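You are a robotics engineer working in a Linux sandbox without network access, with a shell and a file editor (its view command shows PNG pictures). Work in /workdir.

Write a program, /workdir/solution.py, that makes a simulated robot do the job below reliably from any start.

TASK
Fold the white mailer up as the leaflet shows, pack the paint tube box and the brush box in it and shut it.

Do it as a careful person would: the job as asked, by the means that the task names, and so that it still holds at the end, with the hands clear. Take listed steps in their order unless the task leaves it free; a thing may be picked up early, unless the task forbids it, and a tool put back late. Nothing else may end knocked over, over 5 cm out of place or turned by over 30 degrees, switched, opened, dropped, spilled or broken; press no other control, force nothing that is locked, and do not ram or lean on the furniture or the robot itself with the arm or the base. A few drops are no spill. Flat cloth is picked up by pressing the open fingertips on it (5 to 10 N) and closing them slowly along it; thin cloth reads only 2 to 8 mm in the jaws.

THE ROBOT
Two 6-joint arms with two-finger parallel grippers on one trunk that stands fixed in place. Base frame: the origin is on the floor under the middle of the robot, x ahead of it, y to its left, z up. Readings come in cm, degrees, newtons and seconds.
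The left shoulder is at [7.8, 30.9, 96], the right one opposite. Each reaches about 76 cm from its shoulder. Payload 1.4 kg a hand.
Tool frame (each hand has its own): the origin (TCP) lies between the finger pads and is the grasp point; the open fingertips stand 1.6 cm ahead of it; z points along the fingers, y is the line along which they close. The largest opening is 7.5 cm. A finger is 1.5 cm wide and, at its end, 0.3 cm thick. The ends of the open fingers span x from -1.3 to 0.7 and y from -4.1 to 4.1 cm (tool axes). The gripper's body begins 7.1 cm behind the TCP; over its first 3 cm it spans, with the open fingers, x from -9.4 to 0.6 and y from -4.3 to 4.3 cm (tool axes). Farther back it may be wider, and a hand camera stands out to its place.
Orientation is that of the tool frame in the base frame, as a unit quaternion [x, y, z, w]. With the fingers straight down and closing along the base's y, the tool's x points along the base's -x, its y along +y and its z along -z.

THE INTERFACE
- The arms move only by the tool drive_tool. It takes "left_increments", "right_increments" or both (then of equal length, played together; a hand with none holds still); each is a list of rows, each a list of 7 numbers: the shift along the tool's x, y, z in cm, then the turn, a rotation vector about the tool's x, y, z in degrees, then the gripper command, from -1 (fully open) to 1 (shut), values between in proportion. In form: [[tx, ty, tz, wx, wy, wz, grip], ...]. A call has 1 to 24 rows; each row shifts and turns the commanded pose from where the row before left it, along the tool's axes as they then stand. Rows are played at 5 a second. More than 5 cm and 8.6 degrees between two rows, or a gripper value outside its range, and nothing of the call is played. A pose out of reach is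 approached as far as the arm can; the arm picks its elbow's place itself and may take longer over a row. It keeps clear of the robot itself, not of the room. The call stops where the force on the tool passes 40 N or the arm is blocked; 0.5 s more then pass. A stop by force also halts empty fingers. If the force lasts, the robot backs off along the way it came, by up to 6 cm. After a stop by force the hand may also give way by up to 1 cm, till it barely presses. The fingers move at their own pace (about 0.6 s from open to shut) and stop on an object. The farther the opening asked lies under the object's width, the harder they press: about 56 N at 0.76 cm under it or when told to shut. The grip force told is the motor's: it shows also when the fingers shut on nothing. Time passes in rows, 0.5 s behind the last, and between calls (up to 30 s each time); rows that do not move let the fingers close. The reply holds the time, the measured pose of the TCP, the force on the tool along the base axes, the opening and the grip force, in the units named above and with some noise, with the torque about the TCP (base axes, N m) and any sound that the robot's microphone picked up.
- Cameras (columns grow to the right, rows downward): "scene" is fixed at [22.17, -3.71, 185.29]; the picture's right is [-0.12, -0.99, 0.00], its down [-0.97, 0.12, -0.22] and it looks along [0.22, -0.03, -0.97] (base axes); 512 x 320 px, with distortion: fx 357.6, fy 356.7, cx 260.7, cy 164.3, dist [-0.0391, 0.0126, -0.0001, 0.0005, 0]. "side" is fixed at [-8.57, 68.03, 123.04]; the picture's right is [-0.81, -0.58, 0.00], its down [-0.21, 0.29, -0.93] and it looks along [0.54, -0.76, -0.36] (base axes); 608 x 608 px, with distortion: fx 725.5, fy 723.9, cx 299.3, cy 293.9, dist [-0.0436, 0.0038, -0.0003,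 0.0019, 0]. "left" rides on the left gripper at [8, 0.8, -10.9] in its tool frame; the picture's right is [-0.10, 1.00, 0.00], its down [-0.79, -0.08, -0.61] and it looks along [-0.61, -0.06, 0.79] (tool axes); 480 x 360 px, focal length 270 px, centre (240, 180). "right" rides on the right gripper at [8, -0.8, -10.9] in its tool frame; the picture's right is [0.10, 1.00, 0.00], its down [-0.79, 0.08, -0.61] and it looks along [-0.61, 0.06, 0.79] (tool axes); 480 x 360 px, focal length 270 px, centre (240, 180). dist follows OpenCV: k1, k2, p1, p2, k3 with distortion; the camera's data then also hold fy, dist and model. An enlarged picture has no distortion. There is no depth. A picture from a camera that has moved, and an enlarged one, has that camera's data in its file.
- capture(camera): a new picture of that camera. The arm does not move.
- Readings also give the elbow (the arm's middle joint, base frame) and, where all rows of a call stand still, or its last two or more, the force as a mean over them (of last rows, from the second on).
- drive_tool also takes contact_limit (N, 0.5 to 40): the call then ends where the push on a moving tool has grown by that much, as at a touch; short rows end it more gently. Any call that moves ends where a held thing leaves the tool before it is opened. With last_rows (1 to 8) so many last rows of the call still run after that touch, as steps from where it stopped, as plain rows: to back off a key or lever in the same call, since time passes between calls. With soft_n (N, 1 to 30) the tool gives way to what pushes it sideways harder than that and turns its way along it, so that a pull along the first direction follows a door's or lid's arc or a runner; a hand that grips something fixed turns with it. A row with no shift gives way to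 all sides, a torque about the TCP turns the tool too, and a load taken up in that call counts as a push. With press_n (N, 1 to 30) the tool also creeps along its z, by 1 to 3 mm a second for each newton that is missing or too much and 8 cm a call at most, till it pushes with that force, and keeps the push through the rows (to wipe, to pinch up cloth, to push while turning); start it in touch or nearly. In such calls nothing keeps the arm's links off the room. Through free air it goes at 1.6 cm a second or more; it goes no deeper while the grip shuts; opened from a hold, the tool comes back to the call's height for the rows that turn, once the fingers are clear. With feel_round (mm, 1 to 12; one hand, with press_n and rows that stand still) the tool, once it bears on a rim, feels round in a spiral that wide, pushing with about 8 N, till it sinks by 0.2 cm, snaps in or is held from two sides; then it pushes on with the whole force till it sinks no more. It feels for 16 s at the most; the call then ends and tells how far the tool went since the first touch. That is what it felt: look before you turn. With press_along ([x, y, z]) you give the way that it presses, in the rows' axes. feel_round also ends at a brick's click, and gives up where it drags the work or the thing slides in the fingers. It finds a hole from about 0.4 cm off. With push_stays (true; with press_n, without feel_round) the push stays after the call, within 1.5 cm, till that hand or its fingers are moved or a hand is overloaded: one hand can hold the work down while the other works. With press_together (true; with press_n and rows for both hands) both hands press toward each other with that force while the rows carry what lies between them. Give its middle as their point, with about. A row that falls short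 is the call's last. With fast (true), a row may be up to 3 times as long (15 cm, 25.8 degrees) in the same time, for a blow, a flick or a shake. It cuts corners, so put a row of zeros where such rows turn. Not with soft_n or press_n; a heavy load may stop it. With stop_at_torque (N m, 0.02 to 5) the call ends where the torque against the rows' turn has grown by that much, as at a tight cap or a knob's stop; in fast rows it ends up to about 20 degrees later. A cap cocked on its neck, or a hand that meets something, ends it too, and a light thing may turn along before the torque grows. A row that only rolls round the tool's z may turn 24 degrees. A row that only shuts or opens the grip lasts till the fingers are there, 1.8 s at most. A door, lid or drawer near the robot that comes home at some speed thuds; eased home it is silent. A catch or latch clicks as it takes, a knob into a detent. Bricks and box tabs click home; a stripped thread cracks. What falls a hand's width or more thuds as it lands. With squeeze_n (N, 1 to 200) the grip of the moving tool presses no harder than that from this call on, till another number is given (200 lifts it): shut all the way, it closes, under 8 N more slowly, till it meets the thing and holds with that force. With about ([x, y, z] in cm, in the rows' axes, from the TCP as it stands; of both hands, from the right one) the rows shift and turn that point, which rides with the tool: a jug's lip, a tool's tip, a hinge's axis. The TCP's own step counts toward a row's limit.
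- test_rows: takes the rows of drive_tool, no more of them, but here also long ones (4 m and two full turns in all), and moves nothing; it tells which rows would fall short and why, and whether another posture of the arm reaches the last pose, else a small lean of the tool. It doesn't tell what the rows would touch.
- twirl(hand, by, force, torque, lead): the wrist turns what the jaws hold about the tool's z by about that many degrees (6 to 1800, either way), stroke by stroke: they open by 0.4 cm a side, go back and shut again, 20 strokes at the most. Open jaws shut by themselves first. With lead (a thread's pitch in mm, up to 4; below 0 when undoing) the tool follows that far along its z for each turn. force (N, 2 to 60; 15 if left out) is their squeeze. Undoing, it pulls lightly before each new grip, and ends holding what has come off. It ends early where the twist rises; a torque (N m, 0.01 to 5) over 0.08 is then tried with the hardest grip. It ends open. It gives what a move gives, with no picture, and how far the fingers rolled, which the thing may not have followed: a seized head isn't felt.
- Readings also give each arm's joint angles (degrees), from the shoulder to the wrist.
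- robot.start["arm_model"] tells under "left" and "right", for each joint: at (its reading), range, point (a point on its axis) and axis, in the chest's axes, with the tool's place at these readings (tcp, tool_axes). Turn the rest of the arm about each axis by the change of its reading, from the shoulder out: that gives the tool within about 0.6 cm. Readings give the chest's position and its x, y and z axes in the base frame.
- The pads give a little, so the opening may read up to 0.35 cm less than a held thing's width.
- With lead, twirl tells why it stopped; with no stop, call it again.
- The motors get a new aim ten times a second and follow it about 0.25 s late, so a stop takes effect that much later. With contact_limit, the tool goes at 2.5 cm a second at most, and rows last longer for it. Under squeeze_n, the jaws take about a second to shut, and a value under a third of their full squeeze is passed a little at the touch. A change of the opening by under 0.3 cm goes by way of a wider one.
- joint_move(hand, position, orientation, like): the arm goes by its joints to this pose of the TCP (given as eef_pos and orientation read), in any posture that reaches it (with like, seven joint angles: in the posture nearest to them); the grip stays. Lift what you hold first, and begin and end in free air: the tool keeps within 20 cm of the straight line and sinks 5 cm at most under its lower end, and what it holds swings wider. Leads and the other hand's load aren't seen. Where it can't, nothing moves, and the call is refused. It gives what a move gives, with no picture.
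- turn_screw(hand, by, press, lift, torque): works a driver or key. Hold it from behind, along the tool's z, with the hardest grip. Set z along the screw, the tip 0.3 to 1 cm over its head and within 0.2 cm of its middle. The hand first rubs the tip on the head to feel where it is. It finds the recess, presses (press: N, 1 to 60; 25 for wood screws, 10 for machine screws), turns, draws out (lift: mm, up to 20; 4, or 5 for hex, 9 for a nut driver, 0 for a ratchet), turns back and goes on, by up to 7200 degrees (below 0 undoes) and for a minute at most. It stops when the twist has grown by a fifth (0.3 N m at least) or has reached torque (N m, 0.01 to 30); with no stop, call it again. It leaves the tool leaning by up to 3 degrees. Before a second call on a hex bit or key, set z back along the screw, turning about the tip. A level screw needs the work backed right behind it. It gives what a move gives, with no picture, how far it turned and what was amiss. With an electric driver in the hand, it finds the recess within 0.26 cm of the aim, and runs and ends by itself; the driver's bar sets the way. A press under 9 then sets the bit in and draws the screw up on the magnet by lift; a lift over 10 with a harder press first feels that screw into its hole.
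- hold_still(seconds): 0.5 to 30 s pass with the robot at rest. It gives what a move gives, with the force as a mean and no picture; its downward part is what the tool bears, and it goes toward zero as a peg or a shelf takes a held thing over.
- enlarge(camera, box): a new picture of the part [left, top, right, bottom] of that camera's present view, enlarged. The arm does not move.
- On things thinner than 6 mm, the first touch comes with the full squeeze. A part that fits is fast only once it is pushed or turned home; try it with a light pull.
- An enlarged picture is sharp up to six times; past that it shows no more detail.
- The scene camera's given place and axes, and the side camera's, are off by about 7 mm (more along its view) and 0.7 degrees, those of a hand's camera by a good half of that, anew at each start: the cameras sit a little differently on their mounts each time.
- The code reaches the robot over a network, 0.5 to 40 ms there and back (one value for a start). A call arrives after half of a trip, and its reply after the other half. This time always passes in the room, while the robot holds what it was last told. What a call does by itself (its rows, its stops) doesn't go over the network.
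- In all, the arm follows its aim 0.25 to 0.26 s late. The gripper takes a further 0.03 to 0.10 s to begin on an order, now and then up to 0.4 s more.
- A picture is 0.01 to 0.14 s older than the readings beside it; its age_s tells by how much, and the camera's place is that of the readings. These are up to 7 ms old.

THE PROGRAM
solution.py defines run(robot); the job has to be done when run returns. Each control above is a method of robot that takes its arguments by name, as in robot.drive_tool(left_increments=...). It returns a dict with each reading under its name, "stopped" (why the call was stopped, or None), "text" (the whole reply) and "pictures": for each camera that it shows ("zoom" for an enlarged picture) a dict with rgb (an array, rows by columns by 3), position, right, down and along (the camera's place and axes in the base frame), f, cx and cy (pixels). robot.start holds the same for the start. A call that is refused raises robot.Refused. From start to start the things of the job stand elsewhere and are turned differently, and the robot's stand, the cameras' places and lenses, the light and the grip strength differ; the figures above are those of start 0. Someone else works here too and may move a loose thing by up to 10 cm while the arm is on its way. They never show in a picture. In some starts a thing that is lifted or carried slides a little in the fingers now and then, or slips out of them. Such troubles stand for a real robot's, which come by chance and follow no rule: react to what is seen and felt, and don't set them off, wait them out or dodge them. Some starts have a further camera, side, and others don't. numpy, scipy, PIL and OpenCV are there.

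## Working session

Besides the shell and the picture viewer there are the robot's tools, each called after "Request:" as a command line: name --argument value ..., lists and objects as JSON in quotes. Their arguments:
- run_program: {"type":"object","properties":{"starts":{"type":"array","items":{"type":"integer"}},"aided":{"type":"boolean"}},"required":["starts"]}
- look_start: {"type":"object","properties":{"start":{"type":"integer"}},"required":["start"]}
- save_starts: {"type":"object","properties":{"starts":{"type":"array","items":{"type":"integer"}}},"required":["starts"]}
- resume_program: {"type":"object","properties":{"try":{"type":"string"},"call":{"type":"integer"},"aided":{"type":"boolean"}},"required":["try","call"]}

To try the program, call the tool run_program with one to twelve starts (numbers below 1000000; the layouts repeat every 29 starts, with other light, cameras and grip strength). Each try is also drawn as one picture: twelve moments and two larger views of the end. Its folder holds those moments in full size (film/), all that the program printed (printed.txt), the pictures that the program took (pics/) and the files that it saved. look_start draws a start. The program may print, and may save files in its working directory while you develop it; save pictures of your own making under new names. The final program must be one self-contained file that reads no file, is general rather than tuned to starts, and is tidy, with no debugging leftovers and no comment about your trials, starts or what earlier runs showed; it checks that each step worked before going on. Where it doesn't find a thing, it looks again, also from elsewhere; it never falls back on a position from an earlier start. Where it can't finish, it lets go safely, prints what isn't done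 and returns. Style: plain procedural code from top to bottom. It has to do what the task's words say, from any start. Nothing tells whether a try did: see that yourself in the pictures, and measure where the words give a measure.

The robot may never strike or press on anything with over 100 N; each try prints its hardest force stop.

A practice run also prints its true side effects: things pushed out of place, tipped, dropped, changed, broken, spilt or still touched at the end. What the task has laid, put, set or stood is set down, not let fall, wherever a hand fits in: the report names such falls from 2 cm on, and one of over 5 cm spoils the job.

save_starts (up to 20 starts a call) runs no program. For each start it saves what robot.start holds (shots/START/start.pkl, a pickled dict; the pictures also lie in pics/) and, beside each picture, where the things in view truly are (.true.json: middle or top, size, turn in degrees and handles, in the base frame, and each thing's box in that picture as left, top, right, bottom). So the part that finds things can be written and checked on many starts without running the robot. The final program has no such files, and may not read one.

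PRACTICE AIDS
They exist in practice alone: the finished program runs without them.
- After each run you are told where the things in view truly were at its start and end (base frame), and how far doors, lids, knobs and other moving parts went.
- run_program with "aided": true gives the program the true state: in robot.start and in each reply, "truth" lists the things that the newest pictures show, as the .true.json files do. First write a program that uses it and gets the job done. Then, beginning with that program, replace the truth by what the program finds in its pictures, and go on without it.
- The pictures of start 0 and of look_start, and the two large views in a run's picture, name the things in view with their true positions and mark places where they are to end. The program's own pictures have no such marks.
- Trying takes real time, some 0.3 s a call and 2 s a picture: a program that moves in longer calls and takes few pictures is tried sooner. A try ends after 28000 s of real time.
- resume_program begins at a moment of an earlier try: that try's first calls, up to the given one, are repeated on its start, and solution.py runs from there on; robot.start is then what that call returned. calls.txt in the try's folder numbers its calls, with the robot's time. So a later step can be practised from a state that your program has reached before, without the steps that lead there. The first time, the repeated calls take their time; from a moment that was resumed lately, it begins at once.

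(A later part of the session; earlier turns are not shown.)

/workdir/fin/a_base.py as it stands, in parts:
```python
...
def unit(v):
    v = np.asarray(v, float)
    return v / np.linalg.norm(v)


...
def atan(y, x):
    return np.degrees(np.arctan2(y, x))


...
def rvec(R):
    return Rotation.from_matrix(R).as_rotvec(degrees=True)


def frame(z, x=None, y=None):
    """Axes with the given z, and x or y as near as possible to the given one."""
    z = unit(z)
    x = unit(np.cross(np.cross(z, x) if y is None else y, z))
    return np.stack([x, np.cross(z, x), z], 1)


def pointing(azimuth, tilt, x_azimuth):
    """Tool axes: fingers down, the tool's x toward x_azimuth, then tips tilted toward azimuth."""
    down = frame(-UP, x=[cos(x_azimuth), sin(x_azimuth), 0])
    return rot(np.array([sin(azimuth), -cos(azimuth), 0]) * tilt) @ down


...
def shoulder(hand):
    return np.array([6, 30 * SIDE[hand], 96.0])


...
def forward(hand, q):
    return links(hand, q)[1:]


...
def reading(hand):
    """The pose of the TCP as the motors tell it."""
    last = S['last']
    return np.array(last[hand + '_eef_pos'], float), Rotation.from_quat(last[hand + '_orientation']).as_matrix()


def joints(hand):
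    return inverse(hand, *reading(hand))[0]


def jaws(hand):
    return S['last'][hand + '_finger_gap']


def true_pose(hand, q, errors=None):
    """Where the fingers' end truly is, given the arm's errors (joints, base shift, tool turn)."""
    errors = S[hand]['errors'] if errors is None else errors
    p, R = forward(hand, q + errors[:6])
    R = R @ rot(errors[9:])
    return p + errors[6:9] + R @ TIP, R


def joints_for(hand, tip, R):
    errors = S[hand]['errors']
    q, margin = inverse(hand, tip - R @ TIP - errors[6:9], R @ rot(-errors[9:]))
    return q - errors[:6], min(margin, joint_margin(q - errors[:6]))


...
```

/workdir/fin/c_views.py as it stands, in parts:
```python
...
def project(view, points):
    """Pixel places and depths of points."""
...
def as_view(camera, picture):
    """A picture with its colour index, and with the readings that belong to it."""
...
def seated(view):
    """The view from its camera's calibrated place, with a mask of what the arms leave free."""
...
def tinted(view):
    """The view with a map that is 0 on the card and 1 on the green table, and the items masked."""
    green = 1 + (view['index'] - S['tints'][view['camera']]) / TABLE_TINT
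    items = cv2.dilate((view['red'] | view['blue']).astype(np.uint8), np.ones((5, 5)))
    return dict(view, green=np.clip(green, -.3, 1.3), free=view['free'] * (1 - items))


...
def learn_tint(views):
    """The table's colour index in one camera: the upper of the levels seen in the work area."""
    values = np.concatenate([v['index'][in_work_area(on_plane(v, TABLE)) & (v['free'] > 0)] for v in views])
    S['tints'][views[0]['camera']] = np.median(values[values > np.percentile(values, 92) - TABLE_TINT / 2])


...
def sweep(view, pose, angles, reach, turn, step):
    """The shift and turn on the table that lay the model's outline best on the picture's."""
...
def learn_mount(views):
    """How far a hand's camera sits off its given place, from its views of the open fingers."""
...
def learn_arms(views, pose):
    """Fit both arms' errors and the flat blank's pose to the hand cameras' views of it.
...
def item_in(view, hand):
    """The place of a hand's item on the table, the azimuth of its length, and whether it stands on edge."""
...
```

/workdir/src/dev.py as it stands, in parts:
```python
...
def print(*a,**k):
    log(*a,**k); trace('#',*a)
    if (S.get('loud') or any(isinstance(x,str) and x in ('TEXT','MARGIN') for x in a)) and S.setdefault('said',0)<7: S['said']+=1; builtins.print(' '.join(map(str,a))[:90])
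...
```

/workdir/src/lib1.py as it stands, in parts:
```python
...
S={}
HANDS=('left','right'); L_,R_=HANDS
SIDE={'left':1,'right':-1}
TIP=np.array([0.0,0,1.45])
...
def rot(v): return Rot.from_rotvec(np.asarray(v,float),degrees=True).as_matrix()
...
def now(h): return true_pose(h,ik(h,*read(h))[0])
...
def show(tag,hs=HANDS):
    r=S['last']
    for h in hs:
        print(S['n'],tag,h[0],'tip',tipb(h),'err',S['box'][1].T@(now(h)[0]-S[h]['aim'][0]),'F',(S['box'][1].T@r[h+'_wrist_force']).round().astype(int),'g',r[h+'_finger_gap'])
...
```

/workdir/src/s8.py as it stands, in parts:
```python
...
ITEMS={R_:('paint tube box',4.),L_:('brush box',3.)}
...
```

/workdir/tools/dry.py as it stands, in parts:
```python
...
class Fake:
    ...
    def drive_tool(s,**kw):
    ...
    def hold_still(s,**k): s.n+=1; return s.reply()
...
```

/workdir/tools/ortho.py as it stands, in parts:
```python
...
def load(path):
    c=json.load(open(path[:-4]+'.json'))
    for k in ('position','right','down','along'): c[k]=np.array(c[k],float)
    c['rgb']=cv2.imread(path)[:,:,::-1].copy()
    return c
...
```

```bash
cd /workdir; grep -h "^TEXT [A-Z]" runs/05[2-9]*/log.txt runs/060*/log.txt | awk '{print $2,$3}' | sort | uniq -c; ls -d runs/05[2-9]* runs/060* | wc -l; grep -B3 -A2 "ITEM LOST" runs/05[2-9]*/log.txt runs/060*/log.txt | cut -c1-190 | head -60; grep -h "TEXT \[" runs/05[6-9]*/log.txt runs/060*/log.txt | sed -E 's/^[0-9]+ //; s/[0-9.]+/N/g' | cut -c1-130 | sort | uniq -c | sort -rn | head -20
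```

```text
     18 EAR MISSED
      1 FRONT MISSED
      2 ITEM LOST
     26 NO CLICK
     31 NOT SHUT
      8 SCOOP MISSED
      1 SLID -0.8250909497631653
      1 SLID -1.3255233759058598
     22 WING MISSED
     26 WINGS OUT
48
runs/057_start11/log.txt-217 STOP r tip [  3.5 -19.1  11.8] err [-0.  -0.3  0.2] F [1 0 0] g 3.0
runs/057_start11/log.txt-STOP cmd [np.float64(14.30614557669794)]
runs/057_start11/log.txt-219 stop Lbe=89 Lfe=89 Lin=100 Lout=89 Ltop=79 Rbe=89 Rin=98 Rout=89 Rtop=81 @38.6 -2.3 74.1 y-6 t0
runs/057_start11/log.txt:TEXT ITEM LOST left 0.0
runs/057_start11/log.txt-232 carriedl back=85 front=83 Lbe=89 Lfe=89 Lin=100 Lout=89 Ltop=79 Rin=98 Rtop=81 @39.2 -1.7 74.1 y-10 t0
runs/057_start11/log.txt-234 set l tip [1.3 0.3 1.5] err [-0.2  0.3  0.6] F [-1  0  3] g 2.89
--
runs/060_start3/log.txt-219 carriedl back=83 front=86 Lbe=89 Lfe=89 Lin=98 Lout=89 Ltop=81 Rtop=80 @38.6 1.7 74.1 y1 t0
runs/060_start3/log.txt-in hand -0.12163043512884225
runs/060_start3/log.txt-221 set l tip [1.1 0.1 1.3] err [-0.3  0.2  0.2] F [0 2 5] g 1.16
runs/060_start3/log.txt:TEXT ITEM LOST right 0.0
runs/060_start3/log.txt-241 carriedr back=83 front=86 Lfe=89 Lin=98 Lout=89 Ltop=81 Rfe=89 Rin=99 Rtop=80 @39.3 0.8 74.1 y5 t0
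runs/060_start3/log.txt-in hand -0.5990554771721736
     16 TEXT ['right hand out of reach, approached as far as the arm can: row N (row N: joint N at its end (N is at the shoul']
     13 TEXT ['stopped in row N (right hand): the held thing left the tool; the commanded pose is now the measured one']
     10 TEXT ['stopped in row N (left hand): the held thing left the tool; the commanded pose is now the measured one']
      9 TEXT ["left hand out of reach, approached as far as the arm can: row N (row N: the arm would meet the robot's body; s", 'right han
      8 TEXT ["left hand out of reach, approached as far as the arm can: row N (row N: the arm would meet the robot's body; s"]
      5 TEXT ['left hand out of reach, approached as far as the arm can: row N (row N: joint N at its end (N is at the should']
      2 TEXT ['stopped in row N (right hand): the force on the tool passed its limit at N N (the readings are from after the']
      2 TEXT ['heard: thud, thud, thud']
      1 TEXT ['the right forearm leant on something, up to N N']
      1 TEXT ['left hand out of reach, approached as far as the arm can: row N (row N: joint N at its end (N is at the shou']
      1 TEXT ['heard: thud, thud']
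      1 TEXT ['heard: thud', 'stopped in row N (right hand): the held thing left the tool; the commanded pose is now the measured one']
      1 TEXT ["right hand out of reach, approached as far as the arm can: row N (row N: the arm would meet the robot's body; "]
```

```bash
cd /workdir; cat > fin/d_motion.py <<'E'
# ---------------------------------------------------------------- moving
# A target is (place of the fingers' end, tool axes, jaw opening, force to exert) in the base frame;
# a part that is None or left out stays as it was.

OPEN, SHUT = 7.5, 0.0
STIFFNESS = np.array([80, 80, 80, 10, 10, 10.0])  # of the joints, in N m a radian
LAG_UP = np.array([.29, .58, .52, .42, .38, .42])  # how far each joint trails a rising command
LAG_DOWN = np.array([.29, .95, .55, .42, .4, .38])
BULK = np.array([[9, 0, -12], [.6, 4.3, -8], [.6, -4.3, -8], [-9.4, 4.3, -8], [-9.4, -4.3, -8],
                 [-4.45, 0, -13], [-4.45, 0, -17]])  # camera, gripper body and wrist in the tool frame


def to_box(p):
    return (p - S['box'][0]) @ S['box'][1]


def pose_in_box(pose):
    return to_box(pose[0]), S['box'][1].T @ pose[1]


def tip_of(hand):
    return to_box(now(hand)[0])


def target(tip, R=None, gap=None, force=None):
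    """A target given in the box frame."""
    origin, axes = S['box']
    return origin + axes @ tip, None if R is None else axes @ R, gap, None if force is None else axes @ force


def jaws_to(gap):
    return None, None, gap


def turned(goal, point, turn, shift=ZERO):
    """A target turned about a point and shifted, all in the box frame."""
    origin, axes = S['box']
    centre, Q = origin + axes @ point, rot(axes @ turn)
    return centre + Q @ (goal[0] - centre) + axes @ shift, Q @ goal[1], *goal[2:]


def shifted(goal, *shift):
    return turned(goal, ZERO, ZERO, shift)


def backed_off(goal, distance, gap=None):
    return goal[0] - distance * goal[1][:, 2], goal[1], goal[2] if gap is None else gap, ZERO


def room(hand, goal):
    """About how many cm a target leaves to the end of the arm's reach and to the trunk."""
    tip, R = goal[:2]
    bulk = tip + (BULK - TIP) @ R.T
    off_trunk = np.hypot(np.maximum(bulk[:, 0] - 13, 0), np.maximum(np.abs(bulk[:, 2] - 90.5) - 1.5, 0))
    return min(joints_for(hand, tip, R)[1] / 3, (off_trunk - [2, 0, 0, 0, 0, 3.5, 3.5]).min())


def eased(hand, goal):
    """The target, leant just enough toward or from the shoulder to leave room."""
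    axis = np.cross(unit((goal[0] - shoulder(hand)) * [1, 1, 0]), UP)
    goals = [(goal[0], rot(axis * lean) @ goal[1], *goal[2:]) for lean in sorted(range(-30, 46, 3), key=abs)]
    return max(goals, key=lambda each: min(room(hand, each), 2.5))


def resync(hand):
    """Take the measured pose for the commanded one, as the robot does after a stop."""
    S[hand].update(command=reading(hand), aim=now(hand), q=joints(hand), lead=np.zeros(6), force=ZERO)


def jacobian(hand, q):
    """Metres that the fingers' end moves for a radian of each joint, a row a joint."""
    tips = np.array([true_pose(hand, q + d, np.zeros(12))[0] for d in np.eye(7, 6, -1) * .01])
    return (tips[1:] - tips[0]) / np.radians(.01) / 100


def waypoints(plan, step, turn, rows):
    """Cut the hands' lists of targets into equally many small steps."""
    ways = {hand: [(*S[hand]['aim'], S[hand]['gap'], S[hand]['force'])] for hand in plan}
    for k in range(max(map(len, plan.values()))):
        legs, count = {}, rows
        for hand, goals in plan.items():
            start = ways[hand][-1]
            goal = [a if b is None else b for a, b in zip(start, (*goals[min(k, len(goals) - 1)], None, None, None))]
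            shift, swing, push = goal[0] - start[0], rvec(start[1].T @ goal[1]), goal[3] - start[3]
            needed = max(np.linalg.norm(shift) / step + np.linalg.norm(push) / 3, np.linalg.norm(swing) / turn)
            legs[hand], count = (start, shift, swing, goal[2], push), max(count, int(np.ceil(needed - 1e-6)))
        for hand, ((tip, R, _, force), shift, swing, gap, push) in legs.items():
            ways[hand] += [(tip + shift * f, R @ rot(swing * f), gap, force + push * f)
                           for f in np.arange(1, count + 1) / count]
    return {hand: way[1:] for hand, way in ways.items()}


def commands(hand, way):
    """What to command so that the soft, trailing joints follow a way and exert its forces."""
    arm = dict(S[hand])
    poses = [(*arm['command'], arm['gap'])]
    arm.update(lead=np.clip(arm['lead'] + arm['q'] - joints(hand), -LAG_DOWN, LAG_UP), q=joints(hand))
    for tip, R, gap, force in way:
        q, margin = joints_for(hand, tip, R)
        if margin < -25:
            raise RuntimeError(f'the {hand} hand cannot reach its place')
        lead = np.clip(arm['lead'] + 6 * (q - arm['q']), -LAG_DOWN, LAG_UP)
        poses.append((*forward(hand, q + lead + np.degrees(jacobian(hand, q) @ force / STIFFNESS)), gap))
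        arm.update(q=q, lead=lead, command=poses[-1][:2], aim=(tip, R), gap=gap, force=force)
    S[hand] = arm
    return poses


def next_rows(poses, start, first, slow):
    """One call's rows from the start poses through the poses from first on, and the pose each row leads to."""
    rows, index, start = {hand: [] for hand in poses}, [], dict(start)
    for i in range(first, min(map(len, poses.values()))):
        moves = {hand: ((each[i][0] - start[hand][0]) @ start[hand][1], rvec(start[hand][1].T @ each[i][1]))
                 for hand, each in poses.items()}
        count = 1 + int(max(max(np.linalg.norm(t) / 4.9, np.linalg.norm(w) / 8.5) for t, w in moves.values()))
        count = min(24, 4 * count) if slow and not index else count
        if index and len(index) + count > 24:
            break
        for hand, (t, w) in moves.items():
            grip = np.clip(1 - 2 * poses[hand][i][2] / OPEN, -1, 1)
            rows[hand] += [np.r_[rot(-w * k / count) @ t / count, w / count, grip].tolist() for k in range(count)]
            start[hand] = poses[hand][i]
        index += [i] * count
    return rows, index


def go(plan, step=2.5, turn=6, rows=1, hold=0, **options):
    """Move hands together through their targets, in steps of at most so many cm and degrees and at least
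    so many rows a target, then hold for some rows. One stop is followed up slowly. Returns what was heard."""
    plan = {hand: goals if isinstance(goals, list) else [goals] for hand, goals in plan.items()}
    ways = waypoints(plan, step, turn, rows)
    poses = {hand: commands(hand, way + way[-1:] * hold) for hand, way in ways.items()}
    start, count = {hand: each[0] for hand, each in poses.items()}, min(map(len, poses.values()))
    first, stopped, heard = 1, False, ''
    while first < count:
        batch, index = next_rows(poses, start, first, stopped)
        reply = S['last'] = S['robot'].drive_tool(**{hand + '_increments': batch[hand] for hand in batch}, **options)
        first, heard = index[-1] + 1, heard + reply['text']
        start = {hand: each[index[-1]] for hand, each in poses.items()}
        if reply['stopped']:
            row = re.search(r'row (\d+)', reply['stopped'])
            if stopped or not row:
                for hand in HANDS:
                    resync(hand)
                break
            first, stopped = index[min(int(row[1]), len(index)) - 1], True
            start = {hand: reading(hand) for hand in HANDS}
            poses = {hand: poses.get(hand, [(*S[hand]['command'], S[hand]['gap'])] * count) for hand in HANDS}
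        elif 'out of reach' in reply['text']:
            for hand in plan:
                settle(hand)
            break
    return heard


def settle(hand):
    """Bring the commanded pose back to the hand after it fell short."""
    pose = reading(hand)
    try:
        S['last'] = S['robot'].joint_move(hand=hand, position=pose[0].tolist(),
                                          orientation=list(S['last'][hand + '_orientation']))
    except S['robot'].Refused:
        pass
    resync(hand)
    S[hand]['command'] = pose


def insist(hand, free_axis):
    """Add force till a loaded hand is at its aim, except along one axis. Returns that force in the box frame."""
    axis, added = S['box'][1] @ free_axis, ZERO
    for _ in range(2):
        error = S[hand]['aim'][0] - now(hand)[0]
        error -= axis * (axis @ error)
        if np.linalg.norm(error) < .4:
            break
        J = jacobian(hand, S[hand]['q'])
        wanted = added + np.linalg.solve(100 * J.T @ (J / STIFFNESS[:, None]) + .12 * np.eye(3), .75 * error)
        wanted *= min(1, 5 / np.linalg.norm(wanted))
        go({hand: (None, None, None, S[hand]['force'] + wanted - added)}, rows=2)
        added = wanted
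    return added @ S['box'][1]


def wait(seconds):
    S['last'] = S['robot'].hold_still(seconds=seconds)


E
python3 - <<'E'
import pickle
s=pickle.load(open('/workdir/shots/0/start.pkl','rb')); print(s.keys())
E
sed -n 1,12p runs/060_start0/calls.txt | cut -c1-200; grep -n "enlarge\|capture" runs/060_start0/calls.txt | head -5
```

```text
dict_keys(['stopped', 'text', 'clock', 'left_eef_pos', 'left_orientation', 'left_wrist_force', 'left_ft_torque', 'left_finger_gap', 'left_grip_force', 'left_joint angles', 'left_elbow', 'right_eef_pos', 'right_orientation', 'right_wrist_force', 'right_ft_torque', 'right_finger_gap', 'right_grip_force', 'right_joint angles', 'right_elbow', 'chest position', 'chest axes', 'pictures', 'arm_model'])
1 2.4 s drive_tool
2 4.6 s drive_tool
3 4.6 s enlarge
4 4.7 s capture
5 4.7 s capture
6 6.8 s drive_tool
7 6.8 s capture
8 6.9 s capture
9 9.7 s drive_tool
10 9.7 s capture
11 9.7 s capture
12 16.2 s drive_tool
3:3 4.6 s enlarge
4:4 4.7 s capture
5:5 4.7 s capture
7:7 6.8 s capture
8:8 6.9 s capture
```

```bash
cd /workdir; grep -H "SLID\|LID LOST\|ITEM LOST\|FRONT MISSED\|SIDE MISSED" runs/*/log.txt | cut -c1-100; python3 - <<'E'
import pickle
print({tuple(pickle.load(open(f'/workdir/shots/{i}/start.pkl','rb'))['chest position']) for i in range(20)})
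print({pickle.load(open(f'/workdir/shots/{i}/start.pkl','rb'))['pictures']['scene']['rgb'].shape for i in range(20)})
E
cat runs/060_start3/printed.txt | head; grep -h "regrip\|front \|fold " runs/060*/log.txt | grep -v tip | cut -c1-120
```

```text
runs/057_start11/log.txt:TEXT ITEM LOST left 0.0
runs/058_start4/log.txt:TEXT SLID -0.8250909497631653 0.25
runs/058_start4/log.txt:TEXT FRONT MISSED
runs/060_start11/log.txt:TEXT SLID -1.3255233759058598 0.87
runs/060_start3/log.txt:TEXT ITEM LOST right 0.0
{(-0.0, -0.01, 96.02), (0.0, 0.01, 96.0), (-0.01, 0.0, 96.0), (-0.01, 0.01, 95.99), (0.0, 0.0, 96.01), (0.0, 0.02, 95.98), (0.0, 0.01, 96.02), (-0.0, 0.02, 95.99), (0.01, -0.0, 96.0), (0.0, -0.01, 96.0), (-0.02, -0.01, 95.99), (0.01, 0.01, 96.0), (-0.01, -0.02, 96.0), (0.01, 0.0, 96.02), (-0.02, -0.02, 96.02), (0.0, -0.01, 95.99), (-0.01, 0.02, 96.01)}
{(320, 512, 3)}
TEXT ITEM LOST right 0.0
MARGIN right -4.926821474880114 [ 28.6  78.9  13.7  72.6  24.6 -25.6]
MARGIN right -0.7625201550102645 [ 36.   41.3  86.5  16.8  43.6 -28.4]
77 fold back=142 lid=-5 Rbe=-11 Rin=3 Rtop=11 @38.2 -1.6 74.1 y2 t0
85 regrip back=84 @41.8 -8.6 74.1 y-9 t0
== zfold at call 87, t=146
== front at call 96, t=161
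111 front back=87 front=86 Lfe=-5 @41.1 -8.7 74.2 y-9 t0
77 fold back=142 Lbe=-12 Lin=14 lid=-6 @39.4 1.0 74.1 y2 t0
85 regrip back=84 @41.6 8.8 74.1 y10 t0
== zfold at call 87, t=142
== front at call 96, t=157
110 front back=87 front=84 @41.3 9.2 74.2 y11 t0
93 fold back=141 lid=-5 Rbe=-11 @41.6 -1.2 74.1 y1 t0
101 regrip back=84 @43.1 -8.8 74.1 y-9 t0
== zfold at call 103, t=159
== front at call 112, t=174
127 front back=89 front=87 Lfe=-9 @42.3 -9.3 74.2 y-9 t0
77 fold back=141 lid=-6 Rbe=-10 Rout=8 Rtop=9 @39.9 -1.7 74.1 y1 t0
85 regrip back=84 Rout=3 @41.8 -8.8 74.1 y-9 t0
== zfold at call 87, t=138
== front at call 96, t=153
112 front back=83 front=87 Lfe=-9 lid=6 @41.8 -10.0 74.2 y-12 t0
85 fold back=142 Lbe=-12 Lin=14 lid=-5 @36.4 1.2 74.1 y-2 t0
93 regrip back=84 @37.9 8.9 74.1 y10 t0
== zfold at call 95, t=151
== front at call 104, t=167
119 front back=89 front=86 Rfe=-5 @36.9 9.1 74.1 y10 t0
77 fold back=141 lid=-5 Rbe=-10 Rin=14 @38.5 -1.2 74.1 y1 t0
85 regrip back=84 @41.9 -8.8 74.1 y-10 t0
== zfold at call 87, t=138
== front at call 96, t=154
112 front back=85 front=86 Lfe=-6 lid=4 @41.9 -9.1 74.2 y-11 t0
```

```bash
cd /workdir; cat > fin/e_look.py <<'E'
# ---------------------------------------------------------------- looking

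STANCES = ((28, 22), (30, 36), (24, 14))  # x and |y| of places high above the table


def stance(hand, k=0):
    x, y = STANCES[k]
    return np.array([x, y * SIDE[hand], 97.0]), pointing(0, 0, 180), OPEN, ZERO


def capture(camera):
    S['last'] = reply = {**S['last'], **S['robot'].capture(camera=camera)}
    return as_view(camera, reply['pictures'][camera])


def close_up(point, radius):
    """An enlarged view of the scene camera round a point of the box frame."""
    (x, y), depth = project(S['overview'], target(point)[0])
    rows, columns = S['overview']['index'].shape
    reach = np.array([columns / rows, 1]) * radius * S['overview']['f'] / depth
    box = np.clip([[x, y] - reach, [x, y] + reach], 0, [columns, rows]).astype(int).ravel().tolist()
    S['last'] = reply = {**S['last'], **S['robot'].enlarge(camera='scene', box=box)}
    return as_view('scene', reply['pictures']['zoom'])


def set_box(x, y, yaw):
    S['box'] = np.array([x, y, TABLE]), rot(yaw * UP)


def expect(angles):
    S['angles'].update(angles)


def find_blank(view):
    """The flat blank's pose in a view of the scene camera; the arms make way if it doesn't show."""
    for k in range(len(STANCES) + 1):
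        view = seated(view)
        learn_tint([view])
        pose = sweep(tinted(view), (np.array([44, 0, TABLE]), np.eye(3)), {}, 26, 60, 1)
        spread = [1, 1, 0, 0, 0, 3] + [0] * len(HINGES)
        pose, _, _, matched, bare = fit([tinted(view)], pose, {}, spread, [[0, 0, 1, 0, 0, 0]])
        if matched > 45 + 4 * bare:
            return pose
        if k < len(STANCES):
            go({hand: stance(hand, k) for hand in HANDS}, step=4, turn=8)
            view = capture('scene')
    raise RuntimeError('the mailer is not to be seen')


def calibrate():
    """Find the blank and use it as a pattern to learn the errors of the arms and the cameras."""
    view = S['overview']
    for attempt in range(3):
        S['box'] = find_blank(view)
        S.setdefault('home', S['box'][0])
        go({hand: stance(hand) for hand in HANDS}, step=4, turn=8)
        views = []
        for v, w, azimuth, tilt, x_azimuth in ((11.5, 9, 90, 15, 130), (12, 6.5, 70, 28, 80), (14, 7, 90, 40, 150)):
            go({hand: eased(hand, (target([0, v * s, w])[0], pointing(-azimuth * s, tilt, x_azimuth * s), OPEN))
                for hand, s in SIDE.items()}, step=3.5, turn=8)
            view = view if views else close_up([6, 0, 0], 24)
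            views += [capture(hand) for hand in HANDS]
        for own in (views[::2], views[1::2]):
            learn_mount(own)
            learn_tint([seated(each) for each in own])
        S['box'], agreeing = learn_arms(views, S['box'])
        for hand in HANDS:
            S[hand]['aim'] = true_pose(hand, S[hand]['q'])
        if agreeing >= 3 - attempt // 2:
            S['scene error'] = fit([tinted(seated(view))], S['box'], {}, np.zeros(6 + len(HINGES)),
                                   [[1, 1, 1, .7, .7, .7]])[2][0]
            return
        go({hand: stance(hand) for hand in HANDS}, step=4, turn=8)
        for hand in HANDS:
            S[hand].update(errors=np.zeros(12), aim=true_pose(hand, S[hand]['q'], np.zeros(12)))
        view = capture('scene')
    raise RuntimeError('the hand cameras do not agree on the mailer')


def best_fit(views, poses, guesses, free):
    """The best fit from some poses and guesses of the angles: score, pose, angles and length on bare table."""
    fits = []
    for k, (pose, guess) in enumerate((pose, guess) for pose in poses for guess in guesses):
        angles = {**S['angles'], **guess}
        loose = [name.endswith(('outer', 'top', 'inner')) and angles.get(name, 0) < 45 for name in HINGES]
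        spread = [8 if name in free else 5 if flat else 2.5 for name, flat in zip(HINGES, loose)]
        play = [[.15] * 3 + [.5] * 3 if view['camera'] in HANDS else [.05] * 3 + [.02] * 3 for view in views]
        pose, angles, _, matched, bare = fit(views, pose, angles, [.6, .6, .15, 1.2, 1.2, 1.5] + spread, play)
        fits.append((matched - 3 * bare - 4 * (k > 0), pose, angles, bare))
    return max(fits, key=lambda each: each[0])


def measure(*free, guesses=({},)):
    """Find the mailer's place and the angles of some hinges anew. Returns the views."""
    before = S['box']
    for reach in (0, 14, 24):
        if reach:
            whole = tinted(seated(capture('scene')))
            S['box'] = sweep(whole, before, S['angles'], reach, 3 * reach, 1)
        views = [tinted(seated(view)) for view in (close_up([3, 0, 3], 17), capture(LEFT), capture(RIGHT))]
        score, pose, angles, bare = best_fit(views, [S['box'], sweep(views[0], S['box'], S['angles'], 4, 9, .5)],
                                             guesses, free)
        if score > 12 and bare < 15:
            break
    else:
        S['box'] = before
        raise RuntimeError('the mailer is not to be seen as it should be')
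    set_box(*pose[0][:2], atan(pose[1][1, 0], pose[1][0, 0]))
    expect({name: angles[name] for name in free})
    if S['holder']:
        retake()
    return views


def retake():
    """Note where along the mailer the holding hand now has it."""
    (tip, R), (old, Q) = pose_in_box(now(S['holder'])), S['grip']
    turn = atan(np.cross(Q[:, 1], R[:, 1])[2], Q[:2, 1] @ R[:2, 1])
    S['grip'] = np.array([old[0] if holds_lid() else tip[0], tip[1], old[2]]), rot(turn * UP) @ Q


def holds_lid():
    return S['grip'][0][2] > 8


def search_item(hand):
    """Look for a hand's item from above, from one place after another."""
    for k in range(len(STANCES)):
        go({hand: stance(hand, k)}, step=4, turn=8, squeeze_n=200)
        for camera in ('scene', hand):
            found = item_in(seated(capture(camera)), hand)
            if found:
                return found
    raise RuntimeError(f'the {ITEMS[hand]["name"]} is not to be seen')


E
cat > fin/f_items.py <<'E'
# ---------------------------------------------------------------- handling the two items
# Each hand has its own item; S['items'][hand] is its place, the azimuth of its length, and whether it stands.

def item_size(hand):
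    """An item's length, width across the jaws and height, as it stands or lies."""
    length, width, thickness = ITEMS[hand]['size']
    return (length, thickness, width) if S['items'][hand][2] else (length, width, thickness)


def grasp_height(hand):
    return max(item_size(hand)[2] - 2.2, .55)


def over_item(hand, place, azimuth, tilt, gap, rise=0):
    return np.array([*place, TABLE + grasp_height(hand) + rise]), pointing(azimuth, tilt, azimuth + 180), gap, ZERO


def holds_item(hand):
    return abs(jaws(hand) - item_size(hand)[1]) < .4


def sight_item(hand, tilt=None):
    """Hover behind an item till the hand's camera finds it where expected. Returns the hand's tilt."""
    for _ in range(5):
        place, azimuth, _ = S['items'][hand]
        tilts = [tilt] if tilt else range(18, 46, 3)
        lean = max(tilts, key=lambda a: min(2, *(room(hand, over_item(hand, place, azimuth, a, 0, z)) for z in (0, 8))))
        behind = place - 4 * np.array([cos(azimuth), sin(azimuth)])
        go({hand: over_item(hand, behind, azimuth, lean, OPEN, 7)}, step=3.5, turn=8, hold=1, squeeze_n=200)
        seen = item_in(seated(capture(hand)), hand)
        S['items'][hand] = seen or search_item(hand)
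        if seen and np.linalg.norm(seen[0] - place) < 2.5 and abs(seen[1] - azimuth) < 20:
            return lean
    raise RuntimeError(f'the {ITEMS[hand]["name"]} is not where it is looked for')


def carry_item(hand, way, tilt=None):
    """Pick an item up and take it along way(tilt); fetch it anew if it is missed or slips out."""
    for _ in range(5):
        lean = sight_item(hand, tilt)
        place, azimuth, _ = S['items'][hand]
        go({hand: [over_item(hand, place, azimuth, lean, item_size(hand)[1] + 3, z) for z in (3.5, 0)]}, rows=3)
        go({hand: jaws_to(SHUT)}, rows=5, squeeze_n=25)
        go({hand: over_item(hand, place, azimuth, lean, SHUT, 3.5)})
        if holds_item(hand):
            go({hand: way(lean)}, step=3, turn=8)
        if holds_item(hand):
            S['carrier'] = hand
            return lean
        tip, R = now(hand)
        go({hand: (np.array([*tip[:2], max(tip[2], 85)]), R, OPEN, ZERO)}, squeeze_n=200)
        S['items'][hand] = search_item(hand)
    raise RuntimeError(f'the {ITEMS[hand]["name"]} does not stay in the hand')


def set_aside(hand, tilt):
    """Set the carried item down at its place beside the work."""
    spot, gap = S['spots'][hand], item_size(hand)[1] + 2.8
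    go({hand: [over_item(hand, spot, 0, tilt, SHUT, z) for z in (.6, 0)]}, rows=3)
    go({hand: jaws_to(gap)}, rows=3, squeeze_n=200)
    go({hand: over_item(hand, spot, 0, tilt, gap, 8)})
    S['items'][hand], S['carrier'] = (spot, 0, S['items'][hand][2]), None


def clear_table():
    """Move both items out of the way of the folding."""
    x = np.clip(S['home'][0] + 14, 50, 54)
    S['spots'] = {LEFT: np.array([x, max(S['box'][0][1] + 34, 35)]), RIGHT: np.array([x, -36])}
    for hand, spot in S['spots'].items():
        S['items'][hand] = item_in(seated(S['overview']), hand) or search_item(hand)
        for _ in range(3):
            set_aside(hand, carry_item(hand, lambda tilt: over_item(hand, spot, 0, tilt, SHUT, 3.5)))
            sight_item(hand)
            if np.linalg.norm(S['items'][hand][0] - spot) < 6:
                break
        else:
            raise RuntimeError(f'the {ITEMS[hand]["name"]} is in the way')


E
```

```text
(no output)
```

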